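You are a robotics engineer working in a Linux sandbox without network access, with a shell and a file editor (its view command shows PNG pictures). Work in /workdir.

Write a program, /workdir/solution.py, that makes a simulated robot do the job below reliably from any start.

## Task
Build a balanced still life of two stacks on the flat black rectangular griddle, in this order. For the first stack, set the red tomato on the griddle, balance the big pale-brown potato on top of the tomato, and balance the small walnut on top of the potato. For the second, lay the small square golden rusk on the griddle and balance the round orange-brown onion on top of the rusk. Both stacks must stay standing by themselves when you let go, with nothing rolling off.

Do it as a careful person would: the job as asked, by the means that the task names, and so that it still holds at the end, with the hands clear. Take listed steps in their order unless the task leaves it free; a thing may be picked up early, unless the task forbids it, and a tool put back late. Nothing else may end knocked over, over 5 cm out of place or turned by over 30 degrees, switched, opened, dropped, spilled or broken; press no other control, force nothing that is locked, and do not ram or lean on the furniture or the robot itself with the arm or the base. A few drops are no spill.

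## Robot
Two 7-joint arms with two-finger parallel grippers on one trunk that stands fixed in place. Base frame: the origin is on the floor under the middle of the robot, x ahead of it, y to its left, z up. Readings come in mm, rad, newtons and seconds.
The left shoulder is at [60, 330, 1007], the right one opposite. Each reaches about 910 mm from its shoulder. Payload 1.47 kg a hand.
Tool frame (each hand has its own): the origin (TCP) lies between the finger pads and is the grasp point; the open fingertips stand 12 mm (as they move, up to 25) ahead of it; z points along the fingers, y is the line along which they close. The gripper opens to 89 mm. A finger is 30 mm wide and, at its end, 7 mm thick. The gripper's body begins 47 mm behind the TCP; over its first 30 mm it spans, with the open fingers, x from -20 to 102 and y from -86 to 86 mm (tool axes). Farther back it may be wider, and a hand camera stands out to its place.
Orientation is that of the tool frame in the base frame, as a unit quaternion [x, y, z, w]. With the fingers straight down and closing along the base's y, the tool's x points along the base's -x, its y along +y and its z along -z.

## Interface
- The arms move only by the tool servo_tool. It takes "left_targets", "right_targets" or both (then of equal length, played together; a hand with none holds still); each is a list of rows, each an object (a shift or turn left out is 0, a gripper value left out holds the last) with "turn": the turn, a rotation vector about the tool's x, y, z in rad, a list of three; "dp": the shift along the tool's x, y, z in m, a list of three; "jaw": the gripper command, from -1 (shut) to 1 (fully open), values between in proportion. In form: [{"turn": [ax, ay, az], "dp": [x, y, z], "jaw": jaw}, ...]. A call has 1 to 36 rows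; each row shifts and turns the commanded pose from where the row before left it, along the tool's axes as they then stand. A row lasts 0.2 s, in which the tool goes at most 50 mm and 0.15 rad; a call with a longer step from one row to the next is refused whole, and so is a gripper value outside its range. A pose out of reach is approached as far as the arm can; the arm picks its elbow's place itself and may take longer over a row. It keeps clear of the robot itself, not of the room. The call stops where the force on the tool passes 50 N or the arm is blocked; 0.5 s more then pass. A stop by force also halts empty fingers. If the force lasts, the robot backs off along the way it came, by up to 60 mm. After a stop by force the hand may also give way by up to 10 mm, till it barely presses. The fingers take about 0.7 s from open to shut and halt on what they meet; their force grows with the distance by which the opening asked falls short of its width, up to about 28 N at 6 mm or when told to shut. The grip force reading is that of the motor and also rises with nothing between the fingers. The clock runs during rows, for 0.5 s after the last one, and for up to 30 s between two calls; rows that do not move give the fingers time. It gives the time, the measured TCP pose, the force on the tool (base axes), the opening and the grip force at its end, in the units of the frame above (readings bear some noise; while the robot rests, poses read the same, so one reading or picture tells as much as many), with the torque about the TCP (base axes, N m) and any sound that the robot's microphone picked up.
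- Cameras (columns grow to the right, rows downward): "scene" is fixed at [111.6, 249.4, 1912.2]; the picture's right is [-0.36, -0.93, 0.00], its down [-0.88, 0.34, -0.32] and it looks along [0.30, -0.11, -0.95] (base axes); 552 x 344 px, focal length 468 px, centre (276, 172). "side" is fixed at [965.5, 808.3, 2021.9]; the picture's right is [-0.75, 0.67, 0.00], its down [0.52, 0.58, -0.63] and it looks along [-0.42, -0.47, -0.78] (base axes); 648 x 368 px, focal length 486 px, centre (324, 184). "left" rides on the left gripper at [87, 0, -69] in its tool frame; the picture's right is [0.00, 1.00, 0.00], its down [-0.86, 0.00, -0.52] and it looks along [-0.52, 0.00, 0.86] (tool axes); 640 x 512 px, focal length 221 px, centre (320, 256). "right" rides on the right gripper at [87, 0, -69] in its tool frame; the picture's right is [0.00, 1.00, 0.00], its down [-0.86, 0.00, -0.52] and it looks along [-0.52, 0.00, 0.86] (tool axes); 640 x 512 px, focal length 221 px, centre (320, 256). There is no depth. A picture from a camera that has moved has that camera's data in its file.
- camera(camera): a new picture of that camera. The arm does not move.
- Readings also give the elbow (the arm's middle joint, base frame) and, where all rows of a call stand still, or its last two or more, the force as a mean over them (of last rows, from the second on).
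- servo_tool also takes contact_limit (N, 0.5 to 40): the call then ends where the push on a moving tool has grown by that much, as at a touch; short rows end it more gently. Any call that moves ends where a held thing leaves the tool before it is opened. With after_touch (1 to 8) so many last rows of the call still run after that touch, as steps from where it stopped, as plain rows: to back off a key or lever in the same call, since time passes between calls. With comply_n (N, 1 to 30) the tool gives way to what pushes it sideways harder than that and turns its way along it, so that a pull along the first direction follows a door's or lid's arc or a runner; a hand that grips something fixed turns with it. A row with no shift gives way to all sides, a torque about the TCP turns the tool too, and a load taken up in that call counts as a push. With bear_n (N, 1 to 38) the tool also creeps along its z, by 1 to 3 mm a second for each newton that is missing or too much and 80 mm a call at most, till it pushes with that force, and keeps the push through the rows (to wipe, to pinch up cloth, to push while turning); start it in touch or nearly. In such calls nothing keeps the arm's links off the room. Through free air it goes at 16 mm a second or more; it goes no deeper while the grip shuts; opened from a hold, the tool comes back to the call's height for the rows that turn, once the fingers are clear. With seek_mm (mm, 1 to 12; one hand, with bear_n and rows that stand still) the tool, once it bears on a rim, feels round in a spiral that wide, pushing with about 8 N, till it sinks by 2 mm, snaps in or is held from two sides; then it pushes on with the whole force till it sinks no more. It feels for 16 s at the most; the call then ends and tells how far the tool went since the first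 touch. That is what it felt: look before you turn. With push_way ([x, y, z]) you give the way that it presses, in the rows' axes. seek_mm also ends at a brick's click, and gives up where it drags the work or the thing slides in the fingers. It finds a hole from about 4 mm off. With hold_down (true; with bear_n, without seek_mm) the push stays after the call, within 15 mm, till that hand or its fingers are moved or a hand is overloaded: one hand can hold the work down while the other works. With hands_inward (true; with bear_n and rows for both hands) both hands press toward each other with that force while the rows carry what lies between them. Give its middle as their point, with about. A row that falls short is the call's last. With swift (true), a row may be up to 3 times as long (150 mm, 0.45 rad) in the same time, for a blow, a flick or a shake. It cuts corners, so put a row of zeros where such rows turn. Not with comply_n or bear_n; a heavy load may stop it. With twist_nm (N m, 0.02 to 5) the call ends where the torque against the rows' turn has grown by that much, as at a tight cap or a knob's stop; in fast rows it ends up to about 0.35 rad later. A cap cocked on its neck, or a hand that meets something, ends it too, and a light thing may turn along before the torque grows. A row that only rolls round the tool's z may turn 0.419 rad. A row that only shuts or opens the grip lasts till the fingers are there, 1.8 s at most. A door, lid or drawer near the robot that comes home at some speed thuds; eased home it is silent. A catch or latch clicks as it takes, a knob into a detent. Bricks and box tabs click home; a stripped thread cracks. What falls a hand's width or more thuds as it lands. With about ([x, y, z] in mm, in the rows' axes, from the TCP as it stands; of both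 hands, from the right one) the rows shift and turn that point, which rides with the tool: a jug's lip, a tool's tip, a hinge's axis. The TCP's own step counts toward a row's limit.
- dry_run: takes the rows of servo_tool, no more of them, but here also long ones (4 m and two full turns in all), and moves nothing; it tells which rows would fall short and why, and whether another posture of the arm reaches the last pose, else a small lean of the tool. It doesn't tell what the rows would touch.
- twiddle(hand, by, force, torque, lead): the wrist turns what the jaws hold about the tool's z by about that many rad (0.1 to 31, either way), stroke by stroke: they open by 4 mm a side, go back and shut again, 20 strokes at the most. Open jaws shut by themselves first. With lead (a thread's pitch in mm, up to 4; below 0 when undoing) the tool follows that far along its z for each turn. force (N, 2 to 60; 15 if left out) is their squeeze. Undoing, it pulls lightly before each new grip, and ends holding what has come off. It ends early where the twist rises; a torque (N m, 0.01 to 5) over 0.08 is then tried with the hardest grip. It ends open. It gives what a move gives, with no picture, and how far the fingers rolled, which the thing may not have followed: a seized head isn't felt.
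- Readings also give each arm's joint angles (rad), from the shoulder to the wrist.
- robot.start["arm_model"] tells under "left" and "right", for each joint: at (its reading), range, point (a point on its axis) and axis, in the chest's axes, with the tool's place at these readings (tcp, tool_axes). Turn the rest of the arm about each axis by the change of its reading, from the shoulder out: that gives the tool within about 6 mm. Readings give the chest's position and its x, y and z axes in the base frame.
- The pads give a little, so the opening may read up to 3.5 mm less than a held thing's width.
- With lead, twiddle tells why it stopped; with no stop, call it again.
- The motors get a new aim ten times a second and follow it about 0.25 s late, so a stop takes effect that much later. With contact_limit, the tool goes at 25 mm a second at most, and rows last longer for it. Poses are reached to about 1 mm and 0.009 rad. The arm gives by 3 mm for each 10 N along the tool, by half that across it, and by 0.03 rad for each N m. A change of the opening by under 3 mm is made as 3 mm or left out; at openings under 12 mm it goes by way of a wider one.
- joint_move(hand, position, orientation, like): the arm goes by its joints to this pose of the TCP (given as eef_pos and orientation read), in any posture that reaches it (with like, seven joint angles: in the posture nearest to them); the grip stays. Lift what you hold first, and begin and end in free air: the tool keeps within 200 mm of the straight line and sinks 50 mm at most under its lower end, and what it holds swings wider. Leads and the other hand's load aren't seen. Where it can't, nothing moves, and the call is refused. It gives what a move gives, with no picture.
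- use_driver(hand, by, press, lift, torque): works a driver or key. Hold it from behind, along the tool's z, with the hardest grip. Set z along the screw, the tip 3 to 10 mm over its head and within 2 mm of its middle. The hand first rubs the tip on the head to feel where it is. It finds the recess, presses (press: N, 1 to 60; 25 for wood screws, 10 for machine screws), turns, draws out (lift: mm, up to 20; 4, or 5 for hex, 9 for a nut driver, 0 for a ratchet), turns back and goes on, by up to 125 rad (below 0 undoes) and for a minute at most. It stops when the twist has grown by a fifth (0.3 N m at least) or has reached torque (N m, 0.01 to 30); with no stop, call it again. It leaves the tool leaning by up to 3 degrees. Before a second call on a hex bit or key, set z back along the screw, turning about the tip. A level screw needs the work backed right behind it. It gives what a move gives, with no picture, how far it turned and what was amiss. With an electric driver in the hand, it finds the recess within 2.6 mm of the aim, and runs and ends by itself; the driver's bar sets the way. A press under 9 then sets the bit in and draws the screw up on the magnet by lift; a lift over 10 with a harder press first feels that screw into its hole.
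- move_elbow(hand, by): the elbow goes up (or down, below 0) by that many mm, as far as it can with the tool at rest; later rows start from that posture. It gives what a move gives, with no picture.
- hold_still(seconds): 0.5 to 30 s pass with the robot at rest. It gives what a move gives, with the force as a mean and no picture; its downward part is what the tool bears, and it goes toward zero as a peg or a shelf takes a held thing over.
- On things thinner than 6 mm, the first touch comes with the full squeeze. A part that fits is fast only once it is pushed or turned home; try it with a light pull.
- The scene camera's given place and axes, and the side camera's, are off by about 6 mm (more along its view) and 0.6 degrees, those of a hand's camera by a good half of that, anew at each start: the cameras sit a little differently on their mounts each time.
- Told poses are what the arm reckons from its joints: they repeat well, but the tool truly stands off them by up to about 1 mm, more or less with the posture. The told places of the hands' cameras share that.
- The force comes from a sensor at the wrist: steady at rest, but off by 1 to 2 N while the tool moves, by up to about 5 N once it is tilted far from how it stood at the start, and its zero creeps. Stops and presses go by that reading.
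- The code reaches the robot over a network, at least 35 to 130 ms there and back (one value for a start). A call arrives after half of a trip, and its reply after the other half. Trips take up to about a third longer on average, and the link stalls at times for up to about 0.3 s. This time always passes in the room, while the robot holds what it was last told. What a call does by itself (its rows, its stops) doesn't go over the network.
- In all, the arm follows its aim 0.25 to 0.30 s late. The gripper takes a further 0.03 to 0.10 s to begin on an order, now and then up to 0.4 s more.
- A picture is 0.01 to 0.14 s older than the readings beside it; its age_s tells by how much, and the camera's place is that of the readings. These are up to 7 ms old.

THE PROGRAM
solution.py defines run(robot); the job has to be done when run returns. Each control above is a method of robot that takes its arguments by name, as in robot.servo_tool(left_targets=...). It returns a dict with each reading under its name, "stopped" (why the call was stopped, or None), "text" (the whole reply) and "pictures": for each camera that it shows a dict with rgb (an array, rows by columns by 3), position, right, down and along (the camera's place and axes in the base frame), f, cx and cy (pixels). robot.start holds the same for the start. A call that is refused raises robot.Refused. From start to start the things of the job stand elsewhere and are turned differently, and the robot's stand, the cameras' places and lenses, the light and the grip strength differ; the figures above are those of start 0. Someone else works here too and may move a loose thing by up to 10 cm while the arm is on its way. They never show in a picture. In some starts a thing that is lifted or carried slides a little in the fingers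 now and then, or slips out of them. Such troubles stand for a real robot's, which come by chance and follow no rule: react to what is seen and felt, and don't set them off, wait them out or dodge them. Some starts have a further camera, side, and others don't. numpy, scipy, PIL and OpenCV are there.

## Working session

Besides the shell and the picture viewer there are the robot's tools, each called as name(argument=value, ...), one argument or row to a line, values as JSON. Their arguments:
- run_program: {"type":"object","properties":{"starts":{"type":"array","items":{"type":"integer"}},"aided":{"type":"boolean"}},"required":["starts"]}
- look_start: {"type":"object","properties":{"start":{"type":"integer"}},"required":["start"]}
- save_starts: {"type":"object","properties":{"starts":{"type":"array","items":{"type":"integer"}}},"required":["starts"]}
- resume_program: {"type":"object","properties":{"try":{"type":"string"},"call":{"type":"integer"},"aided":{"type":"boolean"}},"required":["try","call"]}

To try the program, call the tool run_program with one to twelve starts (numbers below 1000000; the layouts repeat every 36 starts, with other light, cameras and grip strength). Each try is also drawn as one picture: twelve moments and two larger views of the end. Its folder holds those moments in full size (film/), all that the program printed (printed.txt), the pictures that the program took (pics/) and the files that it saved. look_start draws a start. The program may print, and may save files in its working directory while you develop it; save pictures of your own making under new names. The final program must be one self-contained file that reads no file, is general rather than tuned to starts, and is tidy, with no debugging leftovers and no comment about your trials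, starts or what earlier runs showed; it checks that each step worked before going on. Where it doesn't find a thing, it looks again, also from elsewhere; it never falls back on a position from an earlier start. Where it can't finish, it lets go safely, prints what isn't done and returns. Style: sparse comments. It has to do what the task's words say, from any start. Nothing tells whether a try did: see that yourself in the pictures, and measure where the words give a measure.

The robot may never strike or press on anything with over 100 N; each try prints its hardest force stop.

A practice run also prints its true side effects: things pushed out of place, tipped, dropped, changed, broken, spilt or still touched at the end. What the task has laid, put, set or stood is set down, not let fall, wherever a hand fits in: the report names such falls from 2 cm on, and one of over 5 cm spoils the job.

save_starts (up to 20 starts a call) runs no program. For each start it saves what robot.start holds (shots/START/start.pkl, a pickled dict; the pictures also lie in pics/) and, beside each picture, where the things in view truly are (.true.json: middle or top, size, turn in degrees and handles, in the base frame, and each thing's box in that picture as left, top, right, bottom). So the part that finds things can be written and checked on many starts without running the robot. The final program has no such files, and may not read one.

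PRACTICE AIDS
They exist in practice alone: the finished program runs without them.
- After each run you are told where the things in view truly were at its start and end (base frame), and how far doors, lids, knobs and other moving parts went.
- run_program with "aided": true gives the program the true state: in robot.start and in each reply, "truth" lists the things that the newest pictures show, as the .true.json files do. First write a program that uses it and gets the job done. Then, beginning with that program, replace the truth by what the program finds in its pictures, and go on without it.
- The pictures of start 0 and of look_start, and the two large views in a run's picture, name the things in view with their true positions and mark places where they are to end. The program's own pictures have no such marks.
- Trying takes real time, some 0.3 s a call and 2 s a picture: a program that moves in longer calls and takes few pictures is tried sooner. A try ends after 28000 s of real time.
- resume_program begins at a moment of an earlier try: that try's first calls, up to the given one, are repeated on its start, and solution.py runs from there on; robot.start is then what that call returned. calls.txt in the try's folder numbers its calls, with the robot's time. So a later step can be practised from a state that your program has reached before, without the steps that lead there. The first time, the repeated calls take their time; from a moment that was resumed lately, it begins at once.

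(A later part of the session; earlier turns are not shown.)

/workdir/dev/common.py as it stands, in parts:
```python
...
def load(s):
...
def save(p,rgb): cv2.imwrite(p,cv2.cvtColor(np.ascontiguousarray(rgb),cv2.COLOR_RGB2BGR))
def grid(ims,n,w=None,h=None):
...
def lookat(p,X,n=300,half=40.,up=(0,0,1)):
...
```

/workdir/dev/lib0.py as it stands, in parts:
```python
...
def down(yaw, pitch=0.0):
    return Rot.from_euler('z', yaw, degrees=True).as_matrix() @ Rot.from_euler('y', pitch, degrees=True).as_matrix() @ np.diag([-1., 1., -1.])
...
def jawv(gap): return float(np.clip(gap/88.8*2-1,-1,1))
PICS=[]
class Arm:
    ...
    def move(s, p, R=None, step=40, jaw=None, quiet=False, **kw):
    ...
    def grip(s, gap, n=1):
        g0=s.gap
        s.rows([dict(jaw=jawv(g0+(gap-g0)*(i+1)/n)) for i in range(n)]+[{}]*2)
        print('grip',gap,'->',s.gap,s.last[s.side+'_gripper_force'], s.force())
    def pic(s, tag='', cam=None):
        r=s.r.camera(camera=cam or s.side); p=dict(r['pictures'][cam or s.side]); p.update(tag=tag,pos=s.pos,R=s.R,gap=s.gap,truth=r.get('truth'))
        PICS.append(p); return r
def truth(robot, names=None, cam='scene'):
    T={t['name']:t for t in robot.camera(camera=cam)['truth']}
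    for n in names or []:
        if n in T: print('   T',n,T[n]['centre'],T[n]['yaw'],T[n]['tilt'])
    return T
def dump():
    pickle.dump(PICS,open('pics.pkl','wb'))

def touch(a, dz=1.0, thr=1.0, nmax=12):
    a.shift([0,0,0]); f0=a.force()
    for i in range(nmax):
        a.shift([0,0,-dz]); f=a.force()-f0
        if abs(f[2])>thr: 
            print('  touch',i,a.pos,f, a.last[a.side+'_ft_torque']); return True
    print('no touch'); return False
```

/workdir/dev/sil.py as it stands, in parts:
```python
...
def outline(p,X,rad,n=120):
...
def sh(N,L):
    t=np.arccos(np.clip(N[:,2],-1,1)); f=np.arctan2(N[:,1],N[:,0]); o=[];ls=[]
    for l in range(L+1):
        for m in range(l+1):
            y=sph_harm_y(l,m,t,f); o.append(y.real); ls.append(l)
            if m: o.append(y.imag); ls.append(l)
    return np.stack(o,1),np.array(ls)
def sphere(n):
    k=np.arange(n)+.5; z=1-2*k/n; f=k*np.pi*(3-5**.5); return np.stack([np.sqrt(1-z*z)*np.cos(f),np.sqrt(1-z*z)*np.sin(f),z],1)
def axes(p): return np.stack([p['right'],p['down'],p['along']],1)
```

```bash
cd /workdir; cat >> dev/lib0.py <<'E'
CAM=np.array([87,0,-69.])
def pose(az,tilt,spin=0):
    return (Rot.from_euler('z',az,degrees=True)*Rot.from_euler('y',-tilt,degrees=True)*Rot.from_euler('z',spin,degrees=True)).as_matrix()@np.diag([-1.,1,-1])
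def turn(a,p,az0,az1,**kw):
    n=max(1,int(np.ceil(abs(az1-az0)/120))); p0=a.cp.copy()
    for i in range(n): a.move(p0+(np.array(p)-p0)*(i+1)/n,down(az0+(az1-az0)*(i+1)/n),**kw)
def yawof(a):
    y=np.degrees(np.arctan2(-a.cR[1,0],-a.cR[0,0])); return y-360 if y>5 else y
def pick(robot,a,name,yf,dz,w,open_=None,c=None):
    if c is None: c=np.array({t['name']:t for t in robot.start['truth']}[name]['centre'])
    a.move([c[0],c[1],1060],jaw=jawv(open_ or min(w+25,88)))
    t=truth(robot,[name],'left')[name]; c=np.array(t['centre'])
    turn(a,[c[0],c[1],1060],yawof(a),yf(t)); a.move([c[0],c[1],990])
    t=truth(robot,[],'left')[name]; c=np.array(t['centre'])
    a.move([c[0],c[1],990],down(yf(t)));a.move([c[0],c[1],c[2]+dz]); a.grip(w-6,6)
    a.move([c[0],c[1],1040])
    t=truth(robot,[name],'left')[name]
    off=np.array(t['centre'])-a.pos; print('off',off); return off
def put(robot,a,G,z):
    a.move([*G,1040]); a.move([*G,z+3]); touch(a); a.grip(a.gap+8,4); a.grip(88); a.move([*G,1000])
E
cat dev/lib0.py > solution.py; cat >> solution.py <<'E'
def table(a,b,tag):
    C=np.array([470,130,1130.])
    a.move([*a.cp[:2],1130]); turn(a,C,yawof(a),-30)
    Rb=pose(90,90,180)
    b.move([470,-300,1100],pose(90,45,180)); b.move([470,-200,1040],Rb)
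    azs=list(range(-30,-331,-30))
    for h in (24,0,-24):
        b.move(C+[0,-165,-10+h]-Rb@CAM,Rb)
        for az in azs:
            a.move(C,down(az)); r=b.pic(tag); PICS[-1].update(hpos=a.pos,hR=a.R)
            if az in (-30,-180): a.pic(tag+' own')
        azs=azs[::-1]
    b.move([470,-300,1100],Rb)
def orbit(a,c,tag):
    turn(a,[c[0],c[1],c[2]+70],yawof(a),-45)
    for k,az in enumerate(range(-45,-331,-40)):
        R=down(az); d=-R[:,0]
        a.move(c+[0,0,50]+(0,80,-30)[k%3]*d+[0,0,(0,20,90)[k%3]],R); a.pic(tag)
    a.move([c[0],c[1],1040])
def run(robot):
    a = Arm(robot, 'left'); b=Arm(robot,'right')
    b.move([400,-330,1200],down(90)); b.move([450,-330,1150],down(200))
    G=np.array([470,155.]); G2=np.array([560,155.])
    a.move([300,250,1150],down(-90))
    off=pick(robot,a,'tomato',lambda t:-90,14,46)
    table(a,b,'tomato held')
    turn(a,[*G,1040],yawof(a),-90); put(robot,a,G,915-off[2])
    c=np.array(truth(robot,['tomato'],'left')['tomato']['centre'])
    orbit(a,c,'tomato')
    off=pick(robot,a,'tomato',lambda t:-180,14,46,c=c)
    table(a,b,'tomato held2')
    G3=np.array([680,170.]); turn(a,[*G,1040],yawof(a),-180); put(robot,a,G3-[30,0],915-off[2]); a.move([600,170,1040]); turn(a,[400,170,1060],yawof(a),-90)
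    off=pick(robot,a,'potato',lambda t:(t['yaw']%180)-180,12,59)
    table(a,b,'potato held')
    turn(a,[*G,1040],yawof(a),-180); put(robot,a,G,918-off[2])
    c=np.array(truth(robot,['potato'],'left')['potato']['centre'])
    orbit(a,c,'potato')
    dump()
E
```

```text
(no output)
```

run_program(
  starts=[0],
  aided=true,
)

```text
start 0: the program ran to its end; ended at 424 s after 352 calls; force stops 0; side effects: none; picture: runs/009_start0/film.png
truly, at the start (base frame, mm): tomato middle [261.0, 201.0, 911.0], turned -36.0 degrees; iron griddle middle [539.0, 156.0, 901.0], turned 4.0 degrees; potato middle [264.0, 102.0, 914.0], turned 80.0 degrees; walnut middle [269.0, 299.0, 905.0], turned 0.0 degrees; hard rusk middle [686.0, 367.0, 902.0], turned -159.0 degrees; onion middle [784.0, 319.0, 920.0], turned 9.0 degrees; roaster lid middle [380.0, 469.0, 1005.0], turned -160.0 degrees; oval roaster middle [380.0, 469.0, 923.0], turned -160.0 degrees
truly, at the end (base frame, mm): tomato middle [650.0, 169.0, 915.0], turned -35.0 degrees; iron griddle middle [539.0, 156.0, 901.0], turned 4.0 degrees; potato middle [471.0, 155.0, 918.0], turned 0.0 degrees; walnut middle [269.0, 299.0, 905.0], turned 0.0 degrees; hard rusk middle [686.0, 367.0, 902.0], turned -159.0 degrees; onion middle [784.0, 319.0, 920.0], turned 9.0 degrees; roaster lid middle [380.0, 469.0, 1005.0], turned -160.0 degrees; oval roaster middle [380.0, 469.0, 923.0], turned -160.0 degrees; cooker igniter button middle [633.0, 5.0, 745.0], slid to -0.0 (shut 0.0, open 5.0); front right ring knob middle [629.0, -285.0, 745.0], turned to -0.0 degrees (shut 0.0, open 180.0); oven knob middle [629.0, -360.0, 745.0], turned to -0.0 degrees (shut 0.0, open 210.0);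 front left ring knob middle [629.0, -60.0, 745.0], turned to -0.0 degrees (shut 0.0, open 180.0); back right ring knob middle [629.0, -210.0, 745.0], turned to -0.0 degrees (shut 0.0, open 180.0); back left ring knob middle [629.0, -135.0, 745.0], turned to -0.0 degrees (shut 0.0, open 180.0)
truly, parts that move: cooker igniter button slides from 0 (shut) to 5 (open) mm: -0 at the start, -0 to -0 on the way, -0 at the end; front right ring knob turns from 0 (shut) to 180 (open) degrees: -0 at the start, -0 to -0 on the way, -0 at the end; oven knob turns from 0 (shut) to 210 (open) degrees: -0 at the start, -0 to -0 on the way, -0 at the end; back right ring knob turns from 0 (shut) to 180 (open) degrees: -0 at the start, -0 to -0 on the way, -0 at the end; back left ring knob turns from 0 (shut) to 180 (open) degrees: -0 at the start, -0 to -0 on the way, -0 at the end; front left ring knob turns from 0 (shut) to 180 (open) degrees: -0 at the start, -0 to -0 on the way, -0 at the end
move err [-11.   42.7   0.6] [   0.     2.8 -179.8] 
move err [-59.9  42.4  50.5] [   -2.8     2.  -2099.6] 
   T tomato [261.0, 201.0, 911.0] -36.0 7
grip 40 -> 42.9 9.2 [-0.25  0.17  0.27]
move err [ 0.9  0.7 -0.4] [ 1.4 -1.4 -0. ] 
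   T tomato [263.0, 201.0, 1026.0] -36.0 7
off [  1.1  -0.7 -13.6]
  touch 3 [470.2 154.8 928.8] [-1.03 -0.1   2.86] [-0.04, -0.1, 0.01]
grip 50.9 -> 50.9 0.1 [-0.63  0.45  0.65]
grip 88 -> 87.7 0.1 [-0.51  0.47  0.35]
   T tomato [472.0, 155.0, 915.0] -36.0 7
   T tomato [472.0, 155.0, 915.0] -36.0 7
grip 40 -> 43.5 13.4 [-0.6   0.24  0.64]
   T tomato [471.0, 154.0, 1025.0] -35.0 7
off [ -0.8  -1.2 -14.3]
  touch 3 [650.4 170.4 929.4] [ 0.06 -0.14  2.4 ] [-0.03, -0.06, 0.01]
grip 51.5 -> 51.5 0.0 [-0.36  0.11  0.5 ]
grip 88 -> 87.7 0.1 [-0.43  0.12  0.36]
   T potato [264.0, 102.0, 914.0] 80.0 0
grip 53 -> 58.4 20.6 [-0.19  0.02  0.57]
   T potato [264.0, 103.0, 1028.0] 80.0 0
off [ -0.3   0.  -12. ]
move err [0.2 1.3 0.5] [-2.6  3.1  6. ] 
move err [0.2 1.1 0.9] [-1.4  2.4 -2.2] 
move err [ 0.2  1.2 -0.6] [-1.8 -3.2  0.2] 
move err [-0.1  0.9 -1.1] [-1. -1.  1.] 
move err [-0.2  0.9 -1.1] [ 0. -2.  2.] 
move err [0.8 0.9 0.2] [-3.5 -2.   4.5] 
  touch 3 [470.4 155.5 930.2] [ 0.24 -0.08  3.03] [0.06, -0.12, 0.0]
grip 66.4 -> 67.2 0.1 [-0.84 -0.07  0.4 ]
grip 88 -> 88.0 0.1 [-0.98 -0.01  0.15]
   T potato [471.0, 155.0, 918.0] 0.0 0
move err [-0.21  0.93 -0.9 ] [-5.3 -2.8 -4. ]
```

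```bash
cd /workdir/dev; python3 -c "
from common import *
P=pickle.load(open('../runs/009_start0/pics.pkl','rb'))
import collections; print(collections.Counter(p['tag'] for p in P))
ims=[]
for tag,dz,h in (('tomato held',14,33),('tomato held2',14,33),('potato held',12,50)):
    Q=[p for p in P if p['tag']==tag]
    ims+=[lookat(p,p['hpos']-[0,0,dz],260,h) for p in Q[11:22:2]]
Q=[p for p in P if p['tag'].endswith('own')]
ims+=[cv2.resize(p['rgb'][180:480,170:470],(260,260)) for p in Q[::3]]
save('v.png',grid(ims,6))
"
```

```text
Counter({'tomato held': 33, 'tomato held2': 33, 'potato held': 33, 'tomato': 8, 'potato': 8, 'tomato held own': 6, 'tomato held2 own': 6, 'potato held own': 6})
```

View /workdir/dev/v.png

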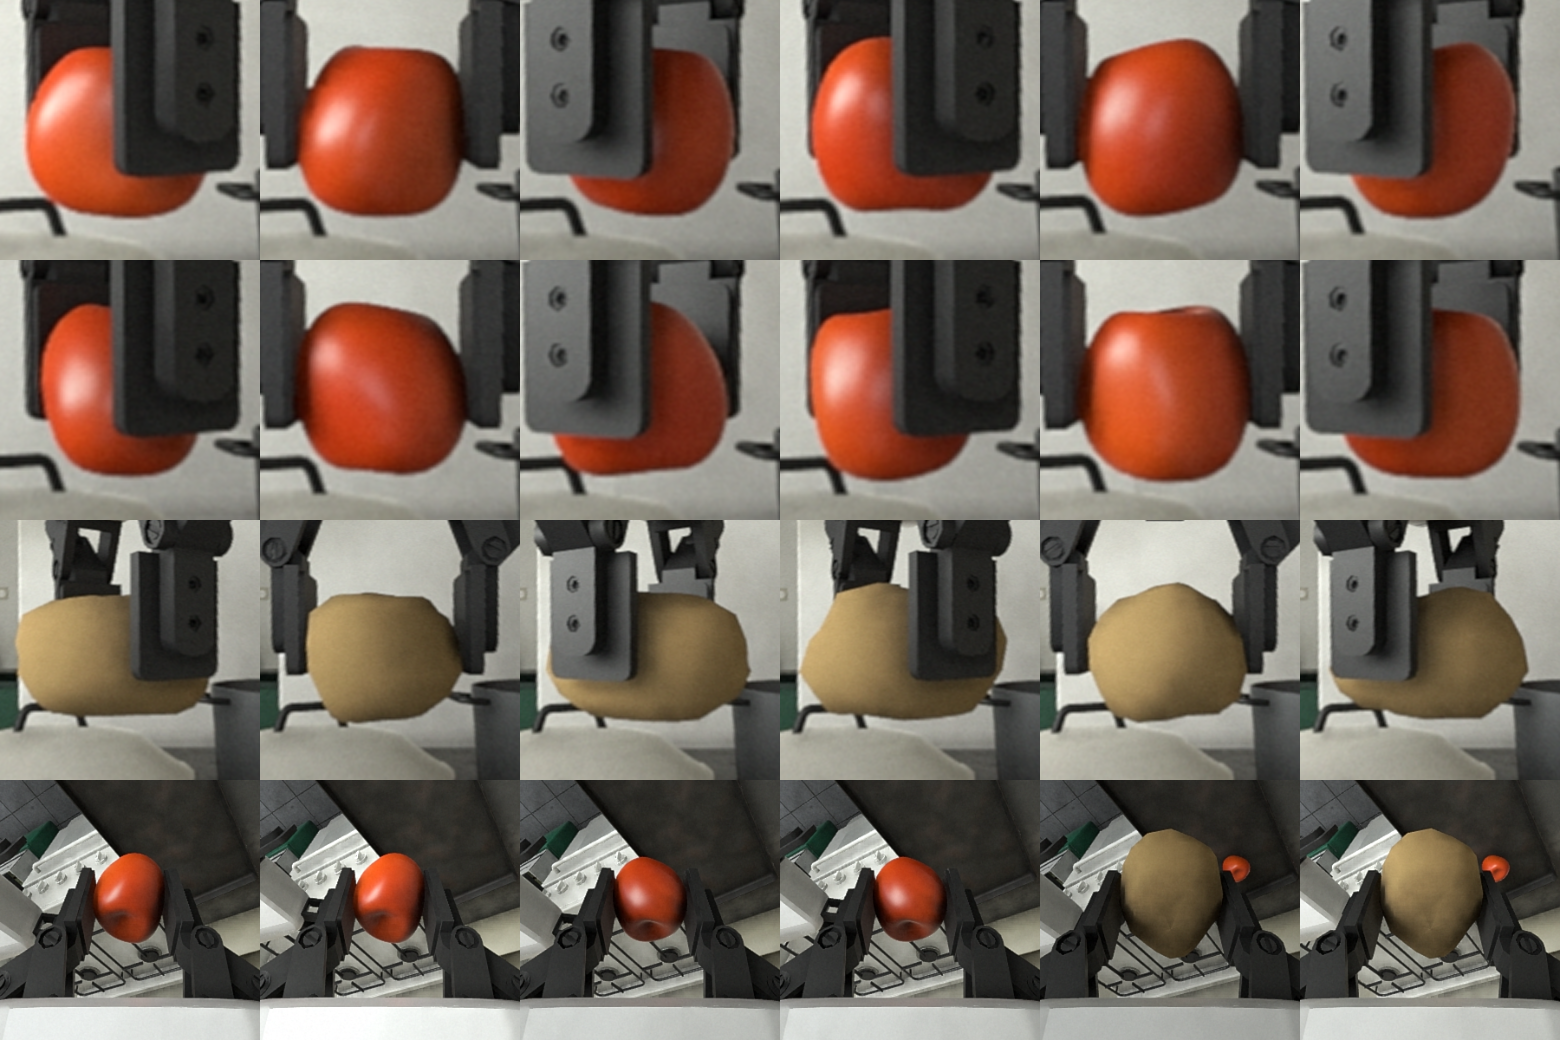

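```bash
cd /workdir/dev; cat > fit2.py <<'E'
from sil import *
import sys
from scipy.spatial import ConvexHull
def tip(gap): return 12+np.sqrt(55**2-(35.465-(89-gap)/2)**2)-42.04
def hits(C,D,lo,hi):
    t0=(lo-C)/D; t1=(hi-C)/D; return np.minimum(t0,t1).max(1)<np.maximum(t0,t1).min(1)
def Rz(a): return Rot.from_euler('z',a,degrees=True).as_matrix()
def rv(x): return Rot.from_rotvec(np.asarray(x)/100).as_matrix()
class Fit:
  def __init__(s): s.views=[]; s.groups=[]
  def add(s,p,cam,g,rad,Fp=np.zeros(3),FR=np.eye(3),gap=None,n=120):
    X=Fp+FR@s.groups[g]['c']
    d,n=outline(p,X,rad,n)
    if gap:
        C=FR.T@(p['position']-Fp); D=d@axes(p).T@FR; bad=np.zeros(len(d),bool)
        for sg in (1,-1):
            y=np.sort([sg*(gap/2-3.5),sg*(gap/2+16)]); bad|=hits(C,D,np.array([-20,y[0],-60]),np.array([20,y[1],tip(gap)+4]))
        bad=ndi.binary_dilation(bad,iterations=2); d,n=d[~bad],n[~bad]
    s.views.append(dict(p=p,cam=cam,g=g,Fp=Fp,FR=FR,d=d,n=n,w=np.ones(len(n))))
  def planes(s,x,jit=None):
    Ns=[];H=[]
    for k,v in enumerate(s.views):
        c=x[6*v['cam']:6*v['cam']+6]; G=s.groups[v['g']]; q=x[12+6*v['g']:18+6*v['g']]*G['free']
        A=axes(v['p']); R=v['FR']@G['R']@rv(q[3:]); X=v['Fp']+v['FR']@(G['c']+q[:3])
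        C=v['p']['position']+A@c[:3]
        if jit is not None: C=C+A[:,:2]@jit[k]
        N=v['n']@(A@rv(c[3:])).T; Ns.append(N@R); H.append(N@(C-X))
    return Ns,H
  def solve(s,L=9,its=8,x=None):
    x=np.zeros(12+6*len(s.groups)) if x is None else x; jit=np.zeros((len(s.views),2))
    prior=np.r_[np.tile([3,3,4,.5,.5,.5],2),np.tile([10,10,10,10,10,10],len(s.groups))]
    w=np.concatenate([v['w'] for v in s.views]); idx=np.concatenate([[k]*len(v['n']) for k,v in enumerate(s.views)]).astype(int)
    Jj=np.zeros((len(w),2*len(s.views))); nn=np.vstack([v['n'] for v in s.views])
    Jj[np.arange(len(w)),2*idx]=-nn[:,0]; Jj[np.arange(len(w)),2*idx+1]=-nn[:,1]
    c=None
    for it in range(its):
        Ns,H=s.planes(x,jit); B,ls=sh(np.vstack(Ns),L); h=np.concatenate(H); reg=np.diag(1e-5*(ls*(ls+1))**2)
        if c is None: c=np.linalg.solve(B.T@B+reg,B.T@h)
        e=B@c-h; J=[]
        for k in range(len(x)):
            y=x.copy(); y[k]+=.05; N2,H2=s.planes(y,jit); N2=np.vstack(N2)
            if k==0:
                N0=np.vstack(Ns); G=np.stack([(sh(unit(N0+.01*np.eye(3)[i]),L)[0]@c-B@c)/.01 for i in range(3)],1)
            J.append((((N2-N0)*G).sum(1)-(np.concatenate(H2)-h))/.05)
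        J=np.c_[np.array(J).T,Jj,B]; sc=1.0 if it<2 else .3
        w=1/(1+(e/sc)**2)
        pr=np.r_[(.6/prior)**2,np.full(jit.size,(.6/.35)**2),np.diag(reg)]; cur=np.r_[x,jit.ravel(),c]
        d=-np.linalg.solve(J.T@(J*w[:,None])+np.diag(pr+1e-9),J.T@(w*e)+pr*cur); cur+=d
        x=cur[:len(x)]; jit=cur[len(x):len(x)+jit.size].reshape(-1,2); c=cur[-len(c):]
    print('x',x.reshape(-1,6),'mad',np.median(np.abs(e)),'jit',jit.std(),len(e))
    s.x,s.jit,s.c,s.L=x,jit,c,L
    Ns,H=s.planes(x,jit); s.N=np.vstack(Ns); s.h=np.concatenate(H); s.e=sh(s.N,L)[0]@c-s.h
  def poly(s,nv=400,its=600):
    U=sphere(nv); f=lambda N:sh(N,s.L)[0]@s.c
    from scipy.spatial import HalfspaceIntersection
    D=sphere(3000); W=HalfspaceIntersection(np.c_[D,-f(D)],np.zeros(3)).intersections; E=ConvexHull(W).equations
    t=(-E[:,3])/np.maximum(U@E[:,:3].T,1e-9); V=U*t.min(1)[:,None]
    k=np.abs(s.e)<1.2; N,h=s.N[k],s.h[k]; N=np.vstack([N,D[::4]]); h=np.r_[h,f(D[::4])]; w0=np.r_[np.ones(k.sum()),np.full(len(D[::4]),.05)]
    for it in range(its//6):
        S=N@V.T; j=S.argmax(1); e=S.max(1)-h; w=w0/(1+(e/.3)**2)
        g=np.zeros_like(V); np.add.at(g,j,N*(w*e)[:,None]); n=np.bincount(j,w,nv)+3; V-=.7*g/n[:,None]
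    print('poly mad',np.median(np.abs(e[:k.sum()])))
    s.V=V[ConvexHull(V).vertices]; return s.V
def unit(N): return N/np.linalg.norm(N,axis=-1,keepdims=True)
def com(V):
    T=V[ConvexHull(V).simplices]; vol=np.abs(np.linalg.det(T))/6; return (T.sum(1)/4*vol[:,None]).sum(0)/vol.sum(),vol.sum()
def show(V,xr,yr,st=3):
    E=ConvexHull(V).equations; print('com',*com(V),'min',V.min(0),'max',V.max(0))
    gx=np.arange(-xr,xr+1,st)
    for sgn in (1,-1):
        print('    ',' '.join('%4d'%x for x in gx))
        for y in np.arange(yr,-yr-1,-st):
            row=[]
            for x in gx:
                k=E[:,2]*sgn>1e-3; z=((-E[:,3]-E[:,0]*x-E[:,1]*y)/E[:,2])[k]; z=z.min() if sgn>0 else z.max()
                row.append('%4.1f'%((V[:,2]*sgn).max()-z*sgn) if (E[:,:3]@[x,y,z]+E[:,3]).max()<.01 else '    ')
            print('%4d'%y,' '.join(row))
if __name__=='__main__':
  P=pickle.load(open('../runs/009_start0/pics.pkl','rb'))
  def down(y): return Rz(y)@np.diag([-1.,1,-1])
  for name,rad,tab,helds in (('tomato',27,([472,155,915],-36),[('tomato held',-90,-36,[1.1,-.7,-13.6],43),('tomato held2',-180,-35,[-.8,-1.2,-14.3],43.5)]),('potato',40,([471,155,918],0),[('potato held',-100,80,[-.3,0,-12],58.4)])):
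    F=Fit(); F.groups.append(dict(c=np.array(tab[0],float),R=Rz(tab[1]),free=np.zeros(6)))
    for p in P:
        if p['tag']==name: F.add(p,0,0,rad,n=200)
    for tag,ty,oy,off,gap in helds:
        F.groups.append(dict(c=down(ty).T@off,R=down(ty).T@Rz(oy),free=np.ones(6))); g=len(F.groups)-1
        for p in P:
            if p['tag']==tag: F.add(p,1,g,rad,p['hpos'],p['hR'],gap)
            if p['tag']==tag+' own': F.add(p,0,g,rad,p['pos'],p['R'])
    F.solve(); V=F.poly(); np.save(name+'.npy',V); show(V,*((18,18) if name=='tomato' else (30,18)))
E
time python3 fit2.py
```

```text
x [[  0.83   0.58   0.24   0.05  -0.2   -0.51]
 [  1.79   1.13  -3.55  -0.57  -0.05   0.31]
 [  0.     0.     0.     0.     0.     0.  ]
 [ -0.82   0.22   3.47  -8.37 -12.46   7.05]
 [ -0.28   1.3    3.22  -8.65 -11.87 -10.05]] mad 0.14374459574745657 jit 0.17278131668164717 4919
poly mad 0.100092700041845
com [-1.52 -0.9   2.52] 50967.54536878731 min [-23.24 -24.92 -18.08] max [21.27 24.29 23.84]
      -18  -15  -12   -9   -6   -3    0    3    6    9   12   15   18
  18      16.3 12.8 11.3 10.8 10.9 11.2 11.8 13.2 15.7 26.7          
  15 16.2 11.2  8.8  7.7  7.3  7.5  7.8  8.3  9.6 11.6 15.6 30.1     
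  12 11.2  7.3  5.6  4.6  4.2  4.3  4.6  5.4  6.6  8.1 10.5 17.0     
   9  7.8  4.8  3.3  1.9  1.2  1.4  1.5  2.5  3.7  5.1  7.0 11.2 23.3
   6  5.2  3.0  1.6  1.2  0.8  0.5  0.2  0.2  1.0  2.2  4.7  7.9 14.1
   3  3.8  1.6  1.4  1.1  0.8  0.6  0.4  0.1  0.1  0.5  2.4  5.6 10.7
   0  2.6  1.8  1.5  1.2  1.0  0.7  0.5  0.3  0.3  0.4  1.3  3.8  8.3
  -3  2.3  2.0  1.7  1.4  1.1  0.9  0.6  0.6  0.6  0.7  0.7  3.1  7.2
  -6  5.1  2.5  2.2  1.8  1.5  1.2  1.0  1.0  1.1  1.1  1.3  3.0  7.3
  -9  8.1  4.3  2.7  2.3  2.0  1.6  1.4  1.5  1.5  1.6  1.9  3.3  8.3
 -12 11.5  7.5  3.7  3.0  2.6  2.2  1.9  1.9  2.0  2.0  2.7  5.7 11.0
 -15 15.4 11.2  7.6  4.7  3.7  3.3  3.0  2.9  2.8  3.4  5.7  9.6     
 -18 23.3 15.4 11.5  8.2  6.3  5.0  4.8  5.1  5.9  7.7 10.8 23.9     
      -18  -15  -12   -9   -6   -3    0    3    6    9   12   15   18
  18      10.1  7.0  5.7  4.6  3.9  3.8  4.1  5.1  7.0 11.2          
  15 12.1  8.0  5.2  3.5  2.9  2.6  2.5  2.6  3.4  5.2  7.7 11.0     
  12  9.8  6.1  3.6  2.6  2.2  2.0  1.9  2.0  2.4  3.9  6.4  9.2     
   9  7.7  4.4  2.7  2.0  1.7  1.6  1.5  1.6  1.8  3.0  5.2  8.3 12.2
   6  6.4  3.4  2.1  1.6  1.3  1.2  1.2  1.2  1.5  2.4  4.5  7.6 11.2
   3  5.6  2.7  1.6  1.3  1.0  0.9  0.8  0.9  1.1  1.9  3.9  7.1 10.7
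   0  4.9  2.2  1.3  0.9  0.6  0.5  0.6  0.7  0.9  1.8  3.8  7.1 11.2
  -3  4.8  2.1  1.0  0.6  0.4  0.3  0.3  0.4  0.7  1.8  4.0  7.4 12.3
  -6  5.1  2.4  1.0  0.4  0.2  0.2  0.2  0.3  0.8  2.2  4.9  8.5 13.8
  -9  6.7  3.3  1.5  0.5  0.1  0.0  0.1  0.4  1.5  3.3  6.1  9.8 15.5
 -12  8.8  5.0  3.1  1.5  0.6  0.3  0.5  1.2  2.6  4.7  7.6 11.4 17.5
 -15 11.7  7.6  5.4  3.5  2.5  2.1  2.4  3.3  4.4  6.3  9.2 13.5     
 -18 18.6 10.6  8.1  6.4  5.4  4.9  5.0  5.8  6.9  8.2 10.8 15.9     
x [[ 0.58  0.34  1.3   0.31 -0.1  -0.36]
 [ 2.07  0.44 -2.69 -0.92  0.09  0.12]
 [ 0.    0.    0.    0.    0.    0.  ]
 [ 0.22  0.84  0.86  9.31 -4.19  1.03]] mad 0.20613981393339387 jit 0.20233038833564918 3960
poly mad 0.1436951348355091
com [ 0.56 -0.92 -1.72] 128751.1141189782 min [-40.43 -29.24 -24.09] max [41.24 29.23 24.65]
      -30  -27  -24  -21  -18  -15  -12   -9   -6   -3    0    3    6    9   12   15   18   21   24   27   30
  18 22.1 17.4 14.4 12.2 10.1  8.7  8.2  8.0  8.0  8.1  8.1  8.2  8.5  8.8  9.5 10.1 11.5 14.4 18.3 22.3 26.6
  15 18.6 14.5 11.4  9.0  7.4  6.7  6.5  6.4  6.5  6.6  6.7  6.9  7.2  7.5  7.8  8.1  8.3  9.1 13.3 17.6 21.9
  12 15.4 11.9  8.8  6.5  5.7  5.3  4.9  5.0  5.0  5.1  5.3  5.6  5.9  6.2  6.6  7.0  7.4  7.9  9.3 13.5 17.8
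   9 13.1  9.8  6.5  4.8  4.3  3.8  3.6  3.7  3.8  3.9  4.2  4.5  4.9  5.4  5.8  6.3  6.8  7.3  8.3 10.0 14.0
   6 11.2  7.8  4.4  3.3  2.8  2.4  2.4  2.5  2.5  2.8  3.3  3.8  4.2  4.7  5.2  5.6  6.1  6.6  7.4  9.0 10.7
   3 10.1  6.1  2.5  1.9  1.4  1.2  1.4  1.5  1.7  2.1  2.6  3.1  3.6  4.0  4.5  5.0  5.5  6.0  7.0  8.0  9.7
   0  9.2  5.2  1.9  1.4  1.1  0.7  0.5  0.6  1.0  1.5  2.0  2.4  2.9  3.4  3.9  4.5  5.2  5.8  6.5  7.5  8.7
  -3  8.7  4.9  2.2  1.4  0.9  0.6  0.2  0.2  0.6  1.1  1.6  2.1  2.6  3.1  3.8  4.4  5.1  5.8  6.5  7.2  8.1
  -6  8.3  5.2  2.6  1.8  1.2  0.6  0.7  0.9  1.1  1.4  1.7  2.2  2.7  3.2  3.8  4.5  5.1  5.8  6.5  7.1  7.8
  -9  9.2  6.4  4.0  2.8  2.3  1.9  1.8  1.8  1.8  2.0  2.3  2.8  3.2  3.6  4.1  4.7  5.4  6.0  6.8  7.6  8.4
 -12 11.3  8.7  6.5  5.1  4.0  3.3  3.0  3.0  3.0  3.1  3.4  3.8  4.3  4.7  5.1  5.6  6.1  6.8  7.6  8.4  9.2
 -15 14.1 11.4  9.0  7.6  6.4  5.4  4.6  4.2  4.3  4.4  4.5  4.9  5.4  5.8  6.2  6.6  7.1  7.7  8.5  9.3 10.2
 -18 17.5 14.5 12.5 10.9  9.5  8.3  7.2  6.3  5.8  5.7  5.9  6.0  6.4  6.9  7.3  7.8  8.2  8.9  9.7 10.7 12.6
      -30  -27  -24  -21  -18  -15  -12   -9   -6   -3    0    3    6    9   12   15   18   21   24   27   30
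  18 14.1 10.7  8.2  6.4  4.7  3.2  1.9  1.6  1.6  1.7  1.9  2.2  2.6  3.0  3.4  4.0  4.7  5.3  6.1  7.6  9.7
  15 10.4  7.5  4.9  3.1  1.7  1.0  0.8  0.6  0.6  0.7  0.7  0.8  0.9  1.2  1.6  2.1  2.7  3.3  4.3  5.6  7.2
  12  7.3  4.5  2.5  1.7  1.5  1.2  0.9  0.7  0.5  0.4  0.4  0.4  0.5  0.6  0.7  0.9  1.2  1.9  2.9  4.1  5.4
   9  4.2  2.4  2.2  1.9  1.6  1.3  1.1  0.8  0.6  0.4  0.2  0.2  0.2  0.3  0.4  0.5  0.7  0.8  1.7  2.8  4.1
   6  3.6  2.6  2.3  2.1  1.8  1.5  1.3  1.0  0.8  0.6  0.3  0.1  0.1  0.2  0.3  0.4  0.5  0.7  1.2  1.9  3.2
   3  4.3  3.1  2.5  2.2  1.9  1.7  1.4  1.2  0.9  0.7  0.5  0.3  0.2  0.2  0.3  0.3  0.4  0.7  1.1  1.8  3.1
   0  5.0  3.6  2.9  2.4  2.1  1.8  1.6  1.3  1.1  0.9  0.7  0.5  0.4  0.4  0.4  0.5  0.5  0.7  1.1  1.7  3.1
  -3  5.7  4.2  3.4  2.8  2.3  2.0  1.8  1.5  1.3  1.1  0.9  0.8  0.6  0.6  0.5  0.6  0.6  0.8  1.1  1.7  3.1
  -6  6.6  4.9  3.9  3.3  2.7  2.2  2.0  1.8  1.6  1.4  1.2  1.0  0.9  0.8  0.7  0.7  0.7  0.9  1.2  1.7  3.3
  -9  7.8  5.6  4.5  3.8  3.2  2.6  2.3  2.1  1.9  1.7  1.5  1.3  1.2  1.1  1.0  0.9  0.9  1.0  1.3  1.6  4.0
 -12  9.3  6.9  5.4  4.3  3.7  3.2  2.6  2.4  2.2  2.0  1.8  1.6  1.5  1.4  1.3  1.2  1.1  1.1  1.6  3.4  6.1
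 -15 10.9  8.4  6.7  5.2  4.3  3.7  3.1  2.7  2.5  2.4  2.2  2.0  1.9  1.7  1.6  1.5  1.6  1.7  3.0  5.7  8.7
 -18 12.7 10.3  8.3  6.6  5.1  4.3  3.8  3.3  3.0  2.7  2.5  2.4  2.2  2.1  2.0  2.1  2.3  3.3  5.8  8.7 11.8
real	0m7.011s
user	0m10.662s
sys	0m0.244s
```

```bash
cd /workdir/dev; python3 - <<'E'
s=open('fit2.py').read()
s=s.replace("np.tile([10,10,10,10,10,10],len(s.groups))","np.tile([10,10,10,s.rp,s.rp,s.rp],len(s.groups))").replace("s.views=[]; s.groups=[]","s.views=[]; s.groups=[]; s.rp=.03")
s=s.replace("    s.x,s.jit,s.c,s.L=x,jit,c,L\n","    s.x,s.jit,s.c,s.L=x,jit,c,L\n    gi=np.array([v['g']*2+v['cam'] for v in s.views])[idx]; print({int(g):(round(np.median(np.abs(e[gi==g])),2),round(np.median(e[gi==g]),2),int((gi==g).sum())) for g in set(gi)})\n")
s=s.replace("; show(V,*((18,18) if name=='tomato' else (30,18)))","; dbg(F,name)")
s=s.replace("if __name__","""def dbg(F,name):
    ims=[]
    for k in np.linspace(0,len(F.views)-1,12).astype(int):
        v=F.views[k]; G=F.groups[v['g']]; X=v['Fp']+v['FR']@G['c']; p=v['p']; half=np.abs(F.V).max()*1.3
        im=lookat(p,X,300,half).copy(); a=X-p['position']; D=np.linalg.norm(a); a/=D; r=unit(np.cross(a,[0,0,1])); d=np.cross(a,r)
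        W=v['d']@axes(p).T; W=W/(W@a)[:,None]*D
        for w in W: cv2.circle(im,(int((w@r/half+1)*150),int((w@d/half+1)*150)),1,(0,255,0),-1)
        ims.append(im)
    save(name+'_dbg.png',grid(ims,6))
if __name__""")
open('fit2.py','w').write(s)
E
python3 fit2.py; python3 -c "
import cv2,numpy as np
cv2.imwrite('v.png',np.vstack([cv2.imread(n+'_dbg.png') for n in ('tomato','potato')]))"
```

```text
x [[ 0.81  0.47  0.25 -0.01 -0.18 -0.52]
 [ 1.72  0.98 -3.42 -0.61  0.04  0.28]
 [ 0.    0.    0.    0.    0.    0.  ]
 [-0.45  0.15  3.45  0.   -0.    0.  ]
 [-0.3   0.7   3.2  -0.    0.   -0.  ]] mad 0.1485469629258418 jit 0.17925345067163037 4919
{0: (np.float64(0.08), np.float64(-0.02), 1581), 2: (np.float64(0.21), np.float64(0.04), 577), 3: (np.float64(0.19), np.float64(0.01), 1078), 4: (np.float64(0.36), np.float64(0.11), 554), 5: (np.float64(0.18), np.float64(0.03), 1129)}
poly mad 0.10463935947639236
x [[ 0.45  0.43  1.55  0.47 -0.05 -0.27]
 [ 2.01  0.45 -2.9  -0.98  0.06  0.19]
 [ 0.    0.    0.    0.    0.    0.  ]
 [ 0.58  0.45  0.49  0.   -0.   -0.  ]] mad 0.21150949370577443 jit 0.20704685734027992 3960
{0: (np.float64(0.17), np.float64(-0.01), 1600), 2: (np.float64(0.19), np.float64(-0.0), 540), 3: (np.float64(0.27), np.float64(0.02), 1820)}
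poly mad 0.13682431377176485
```

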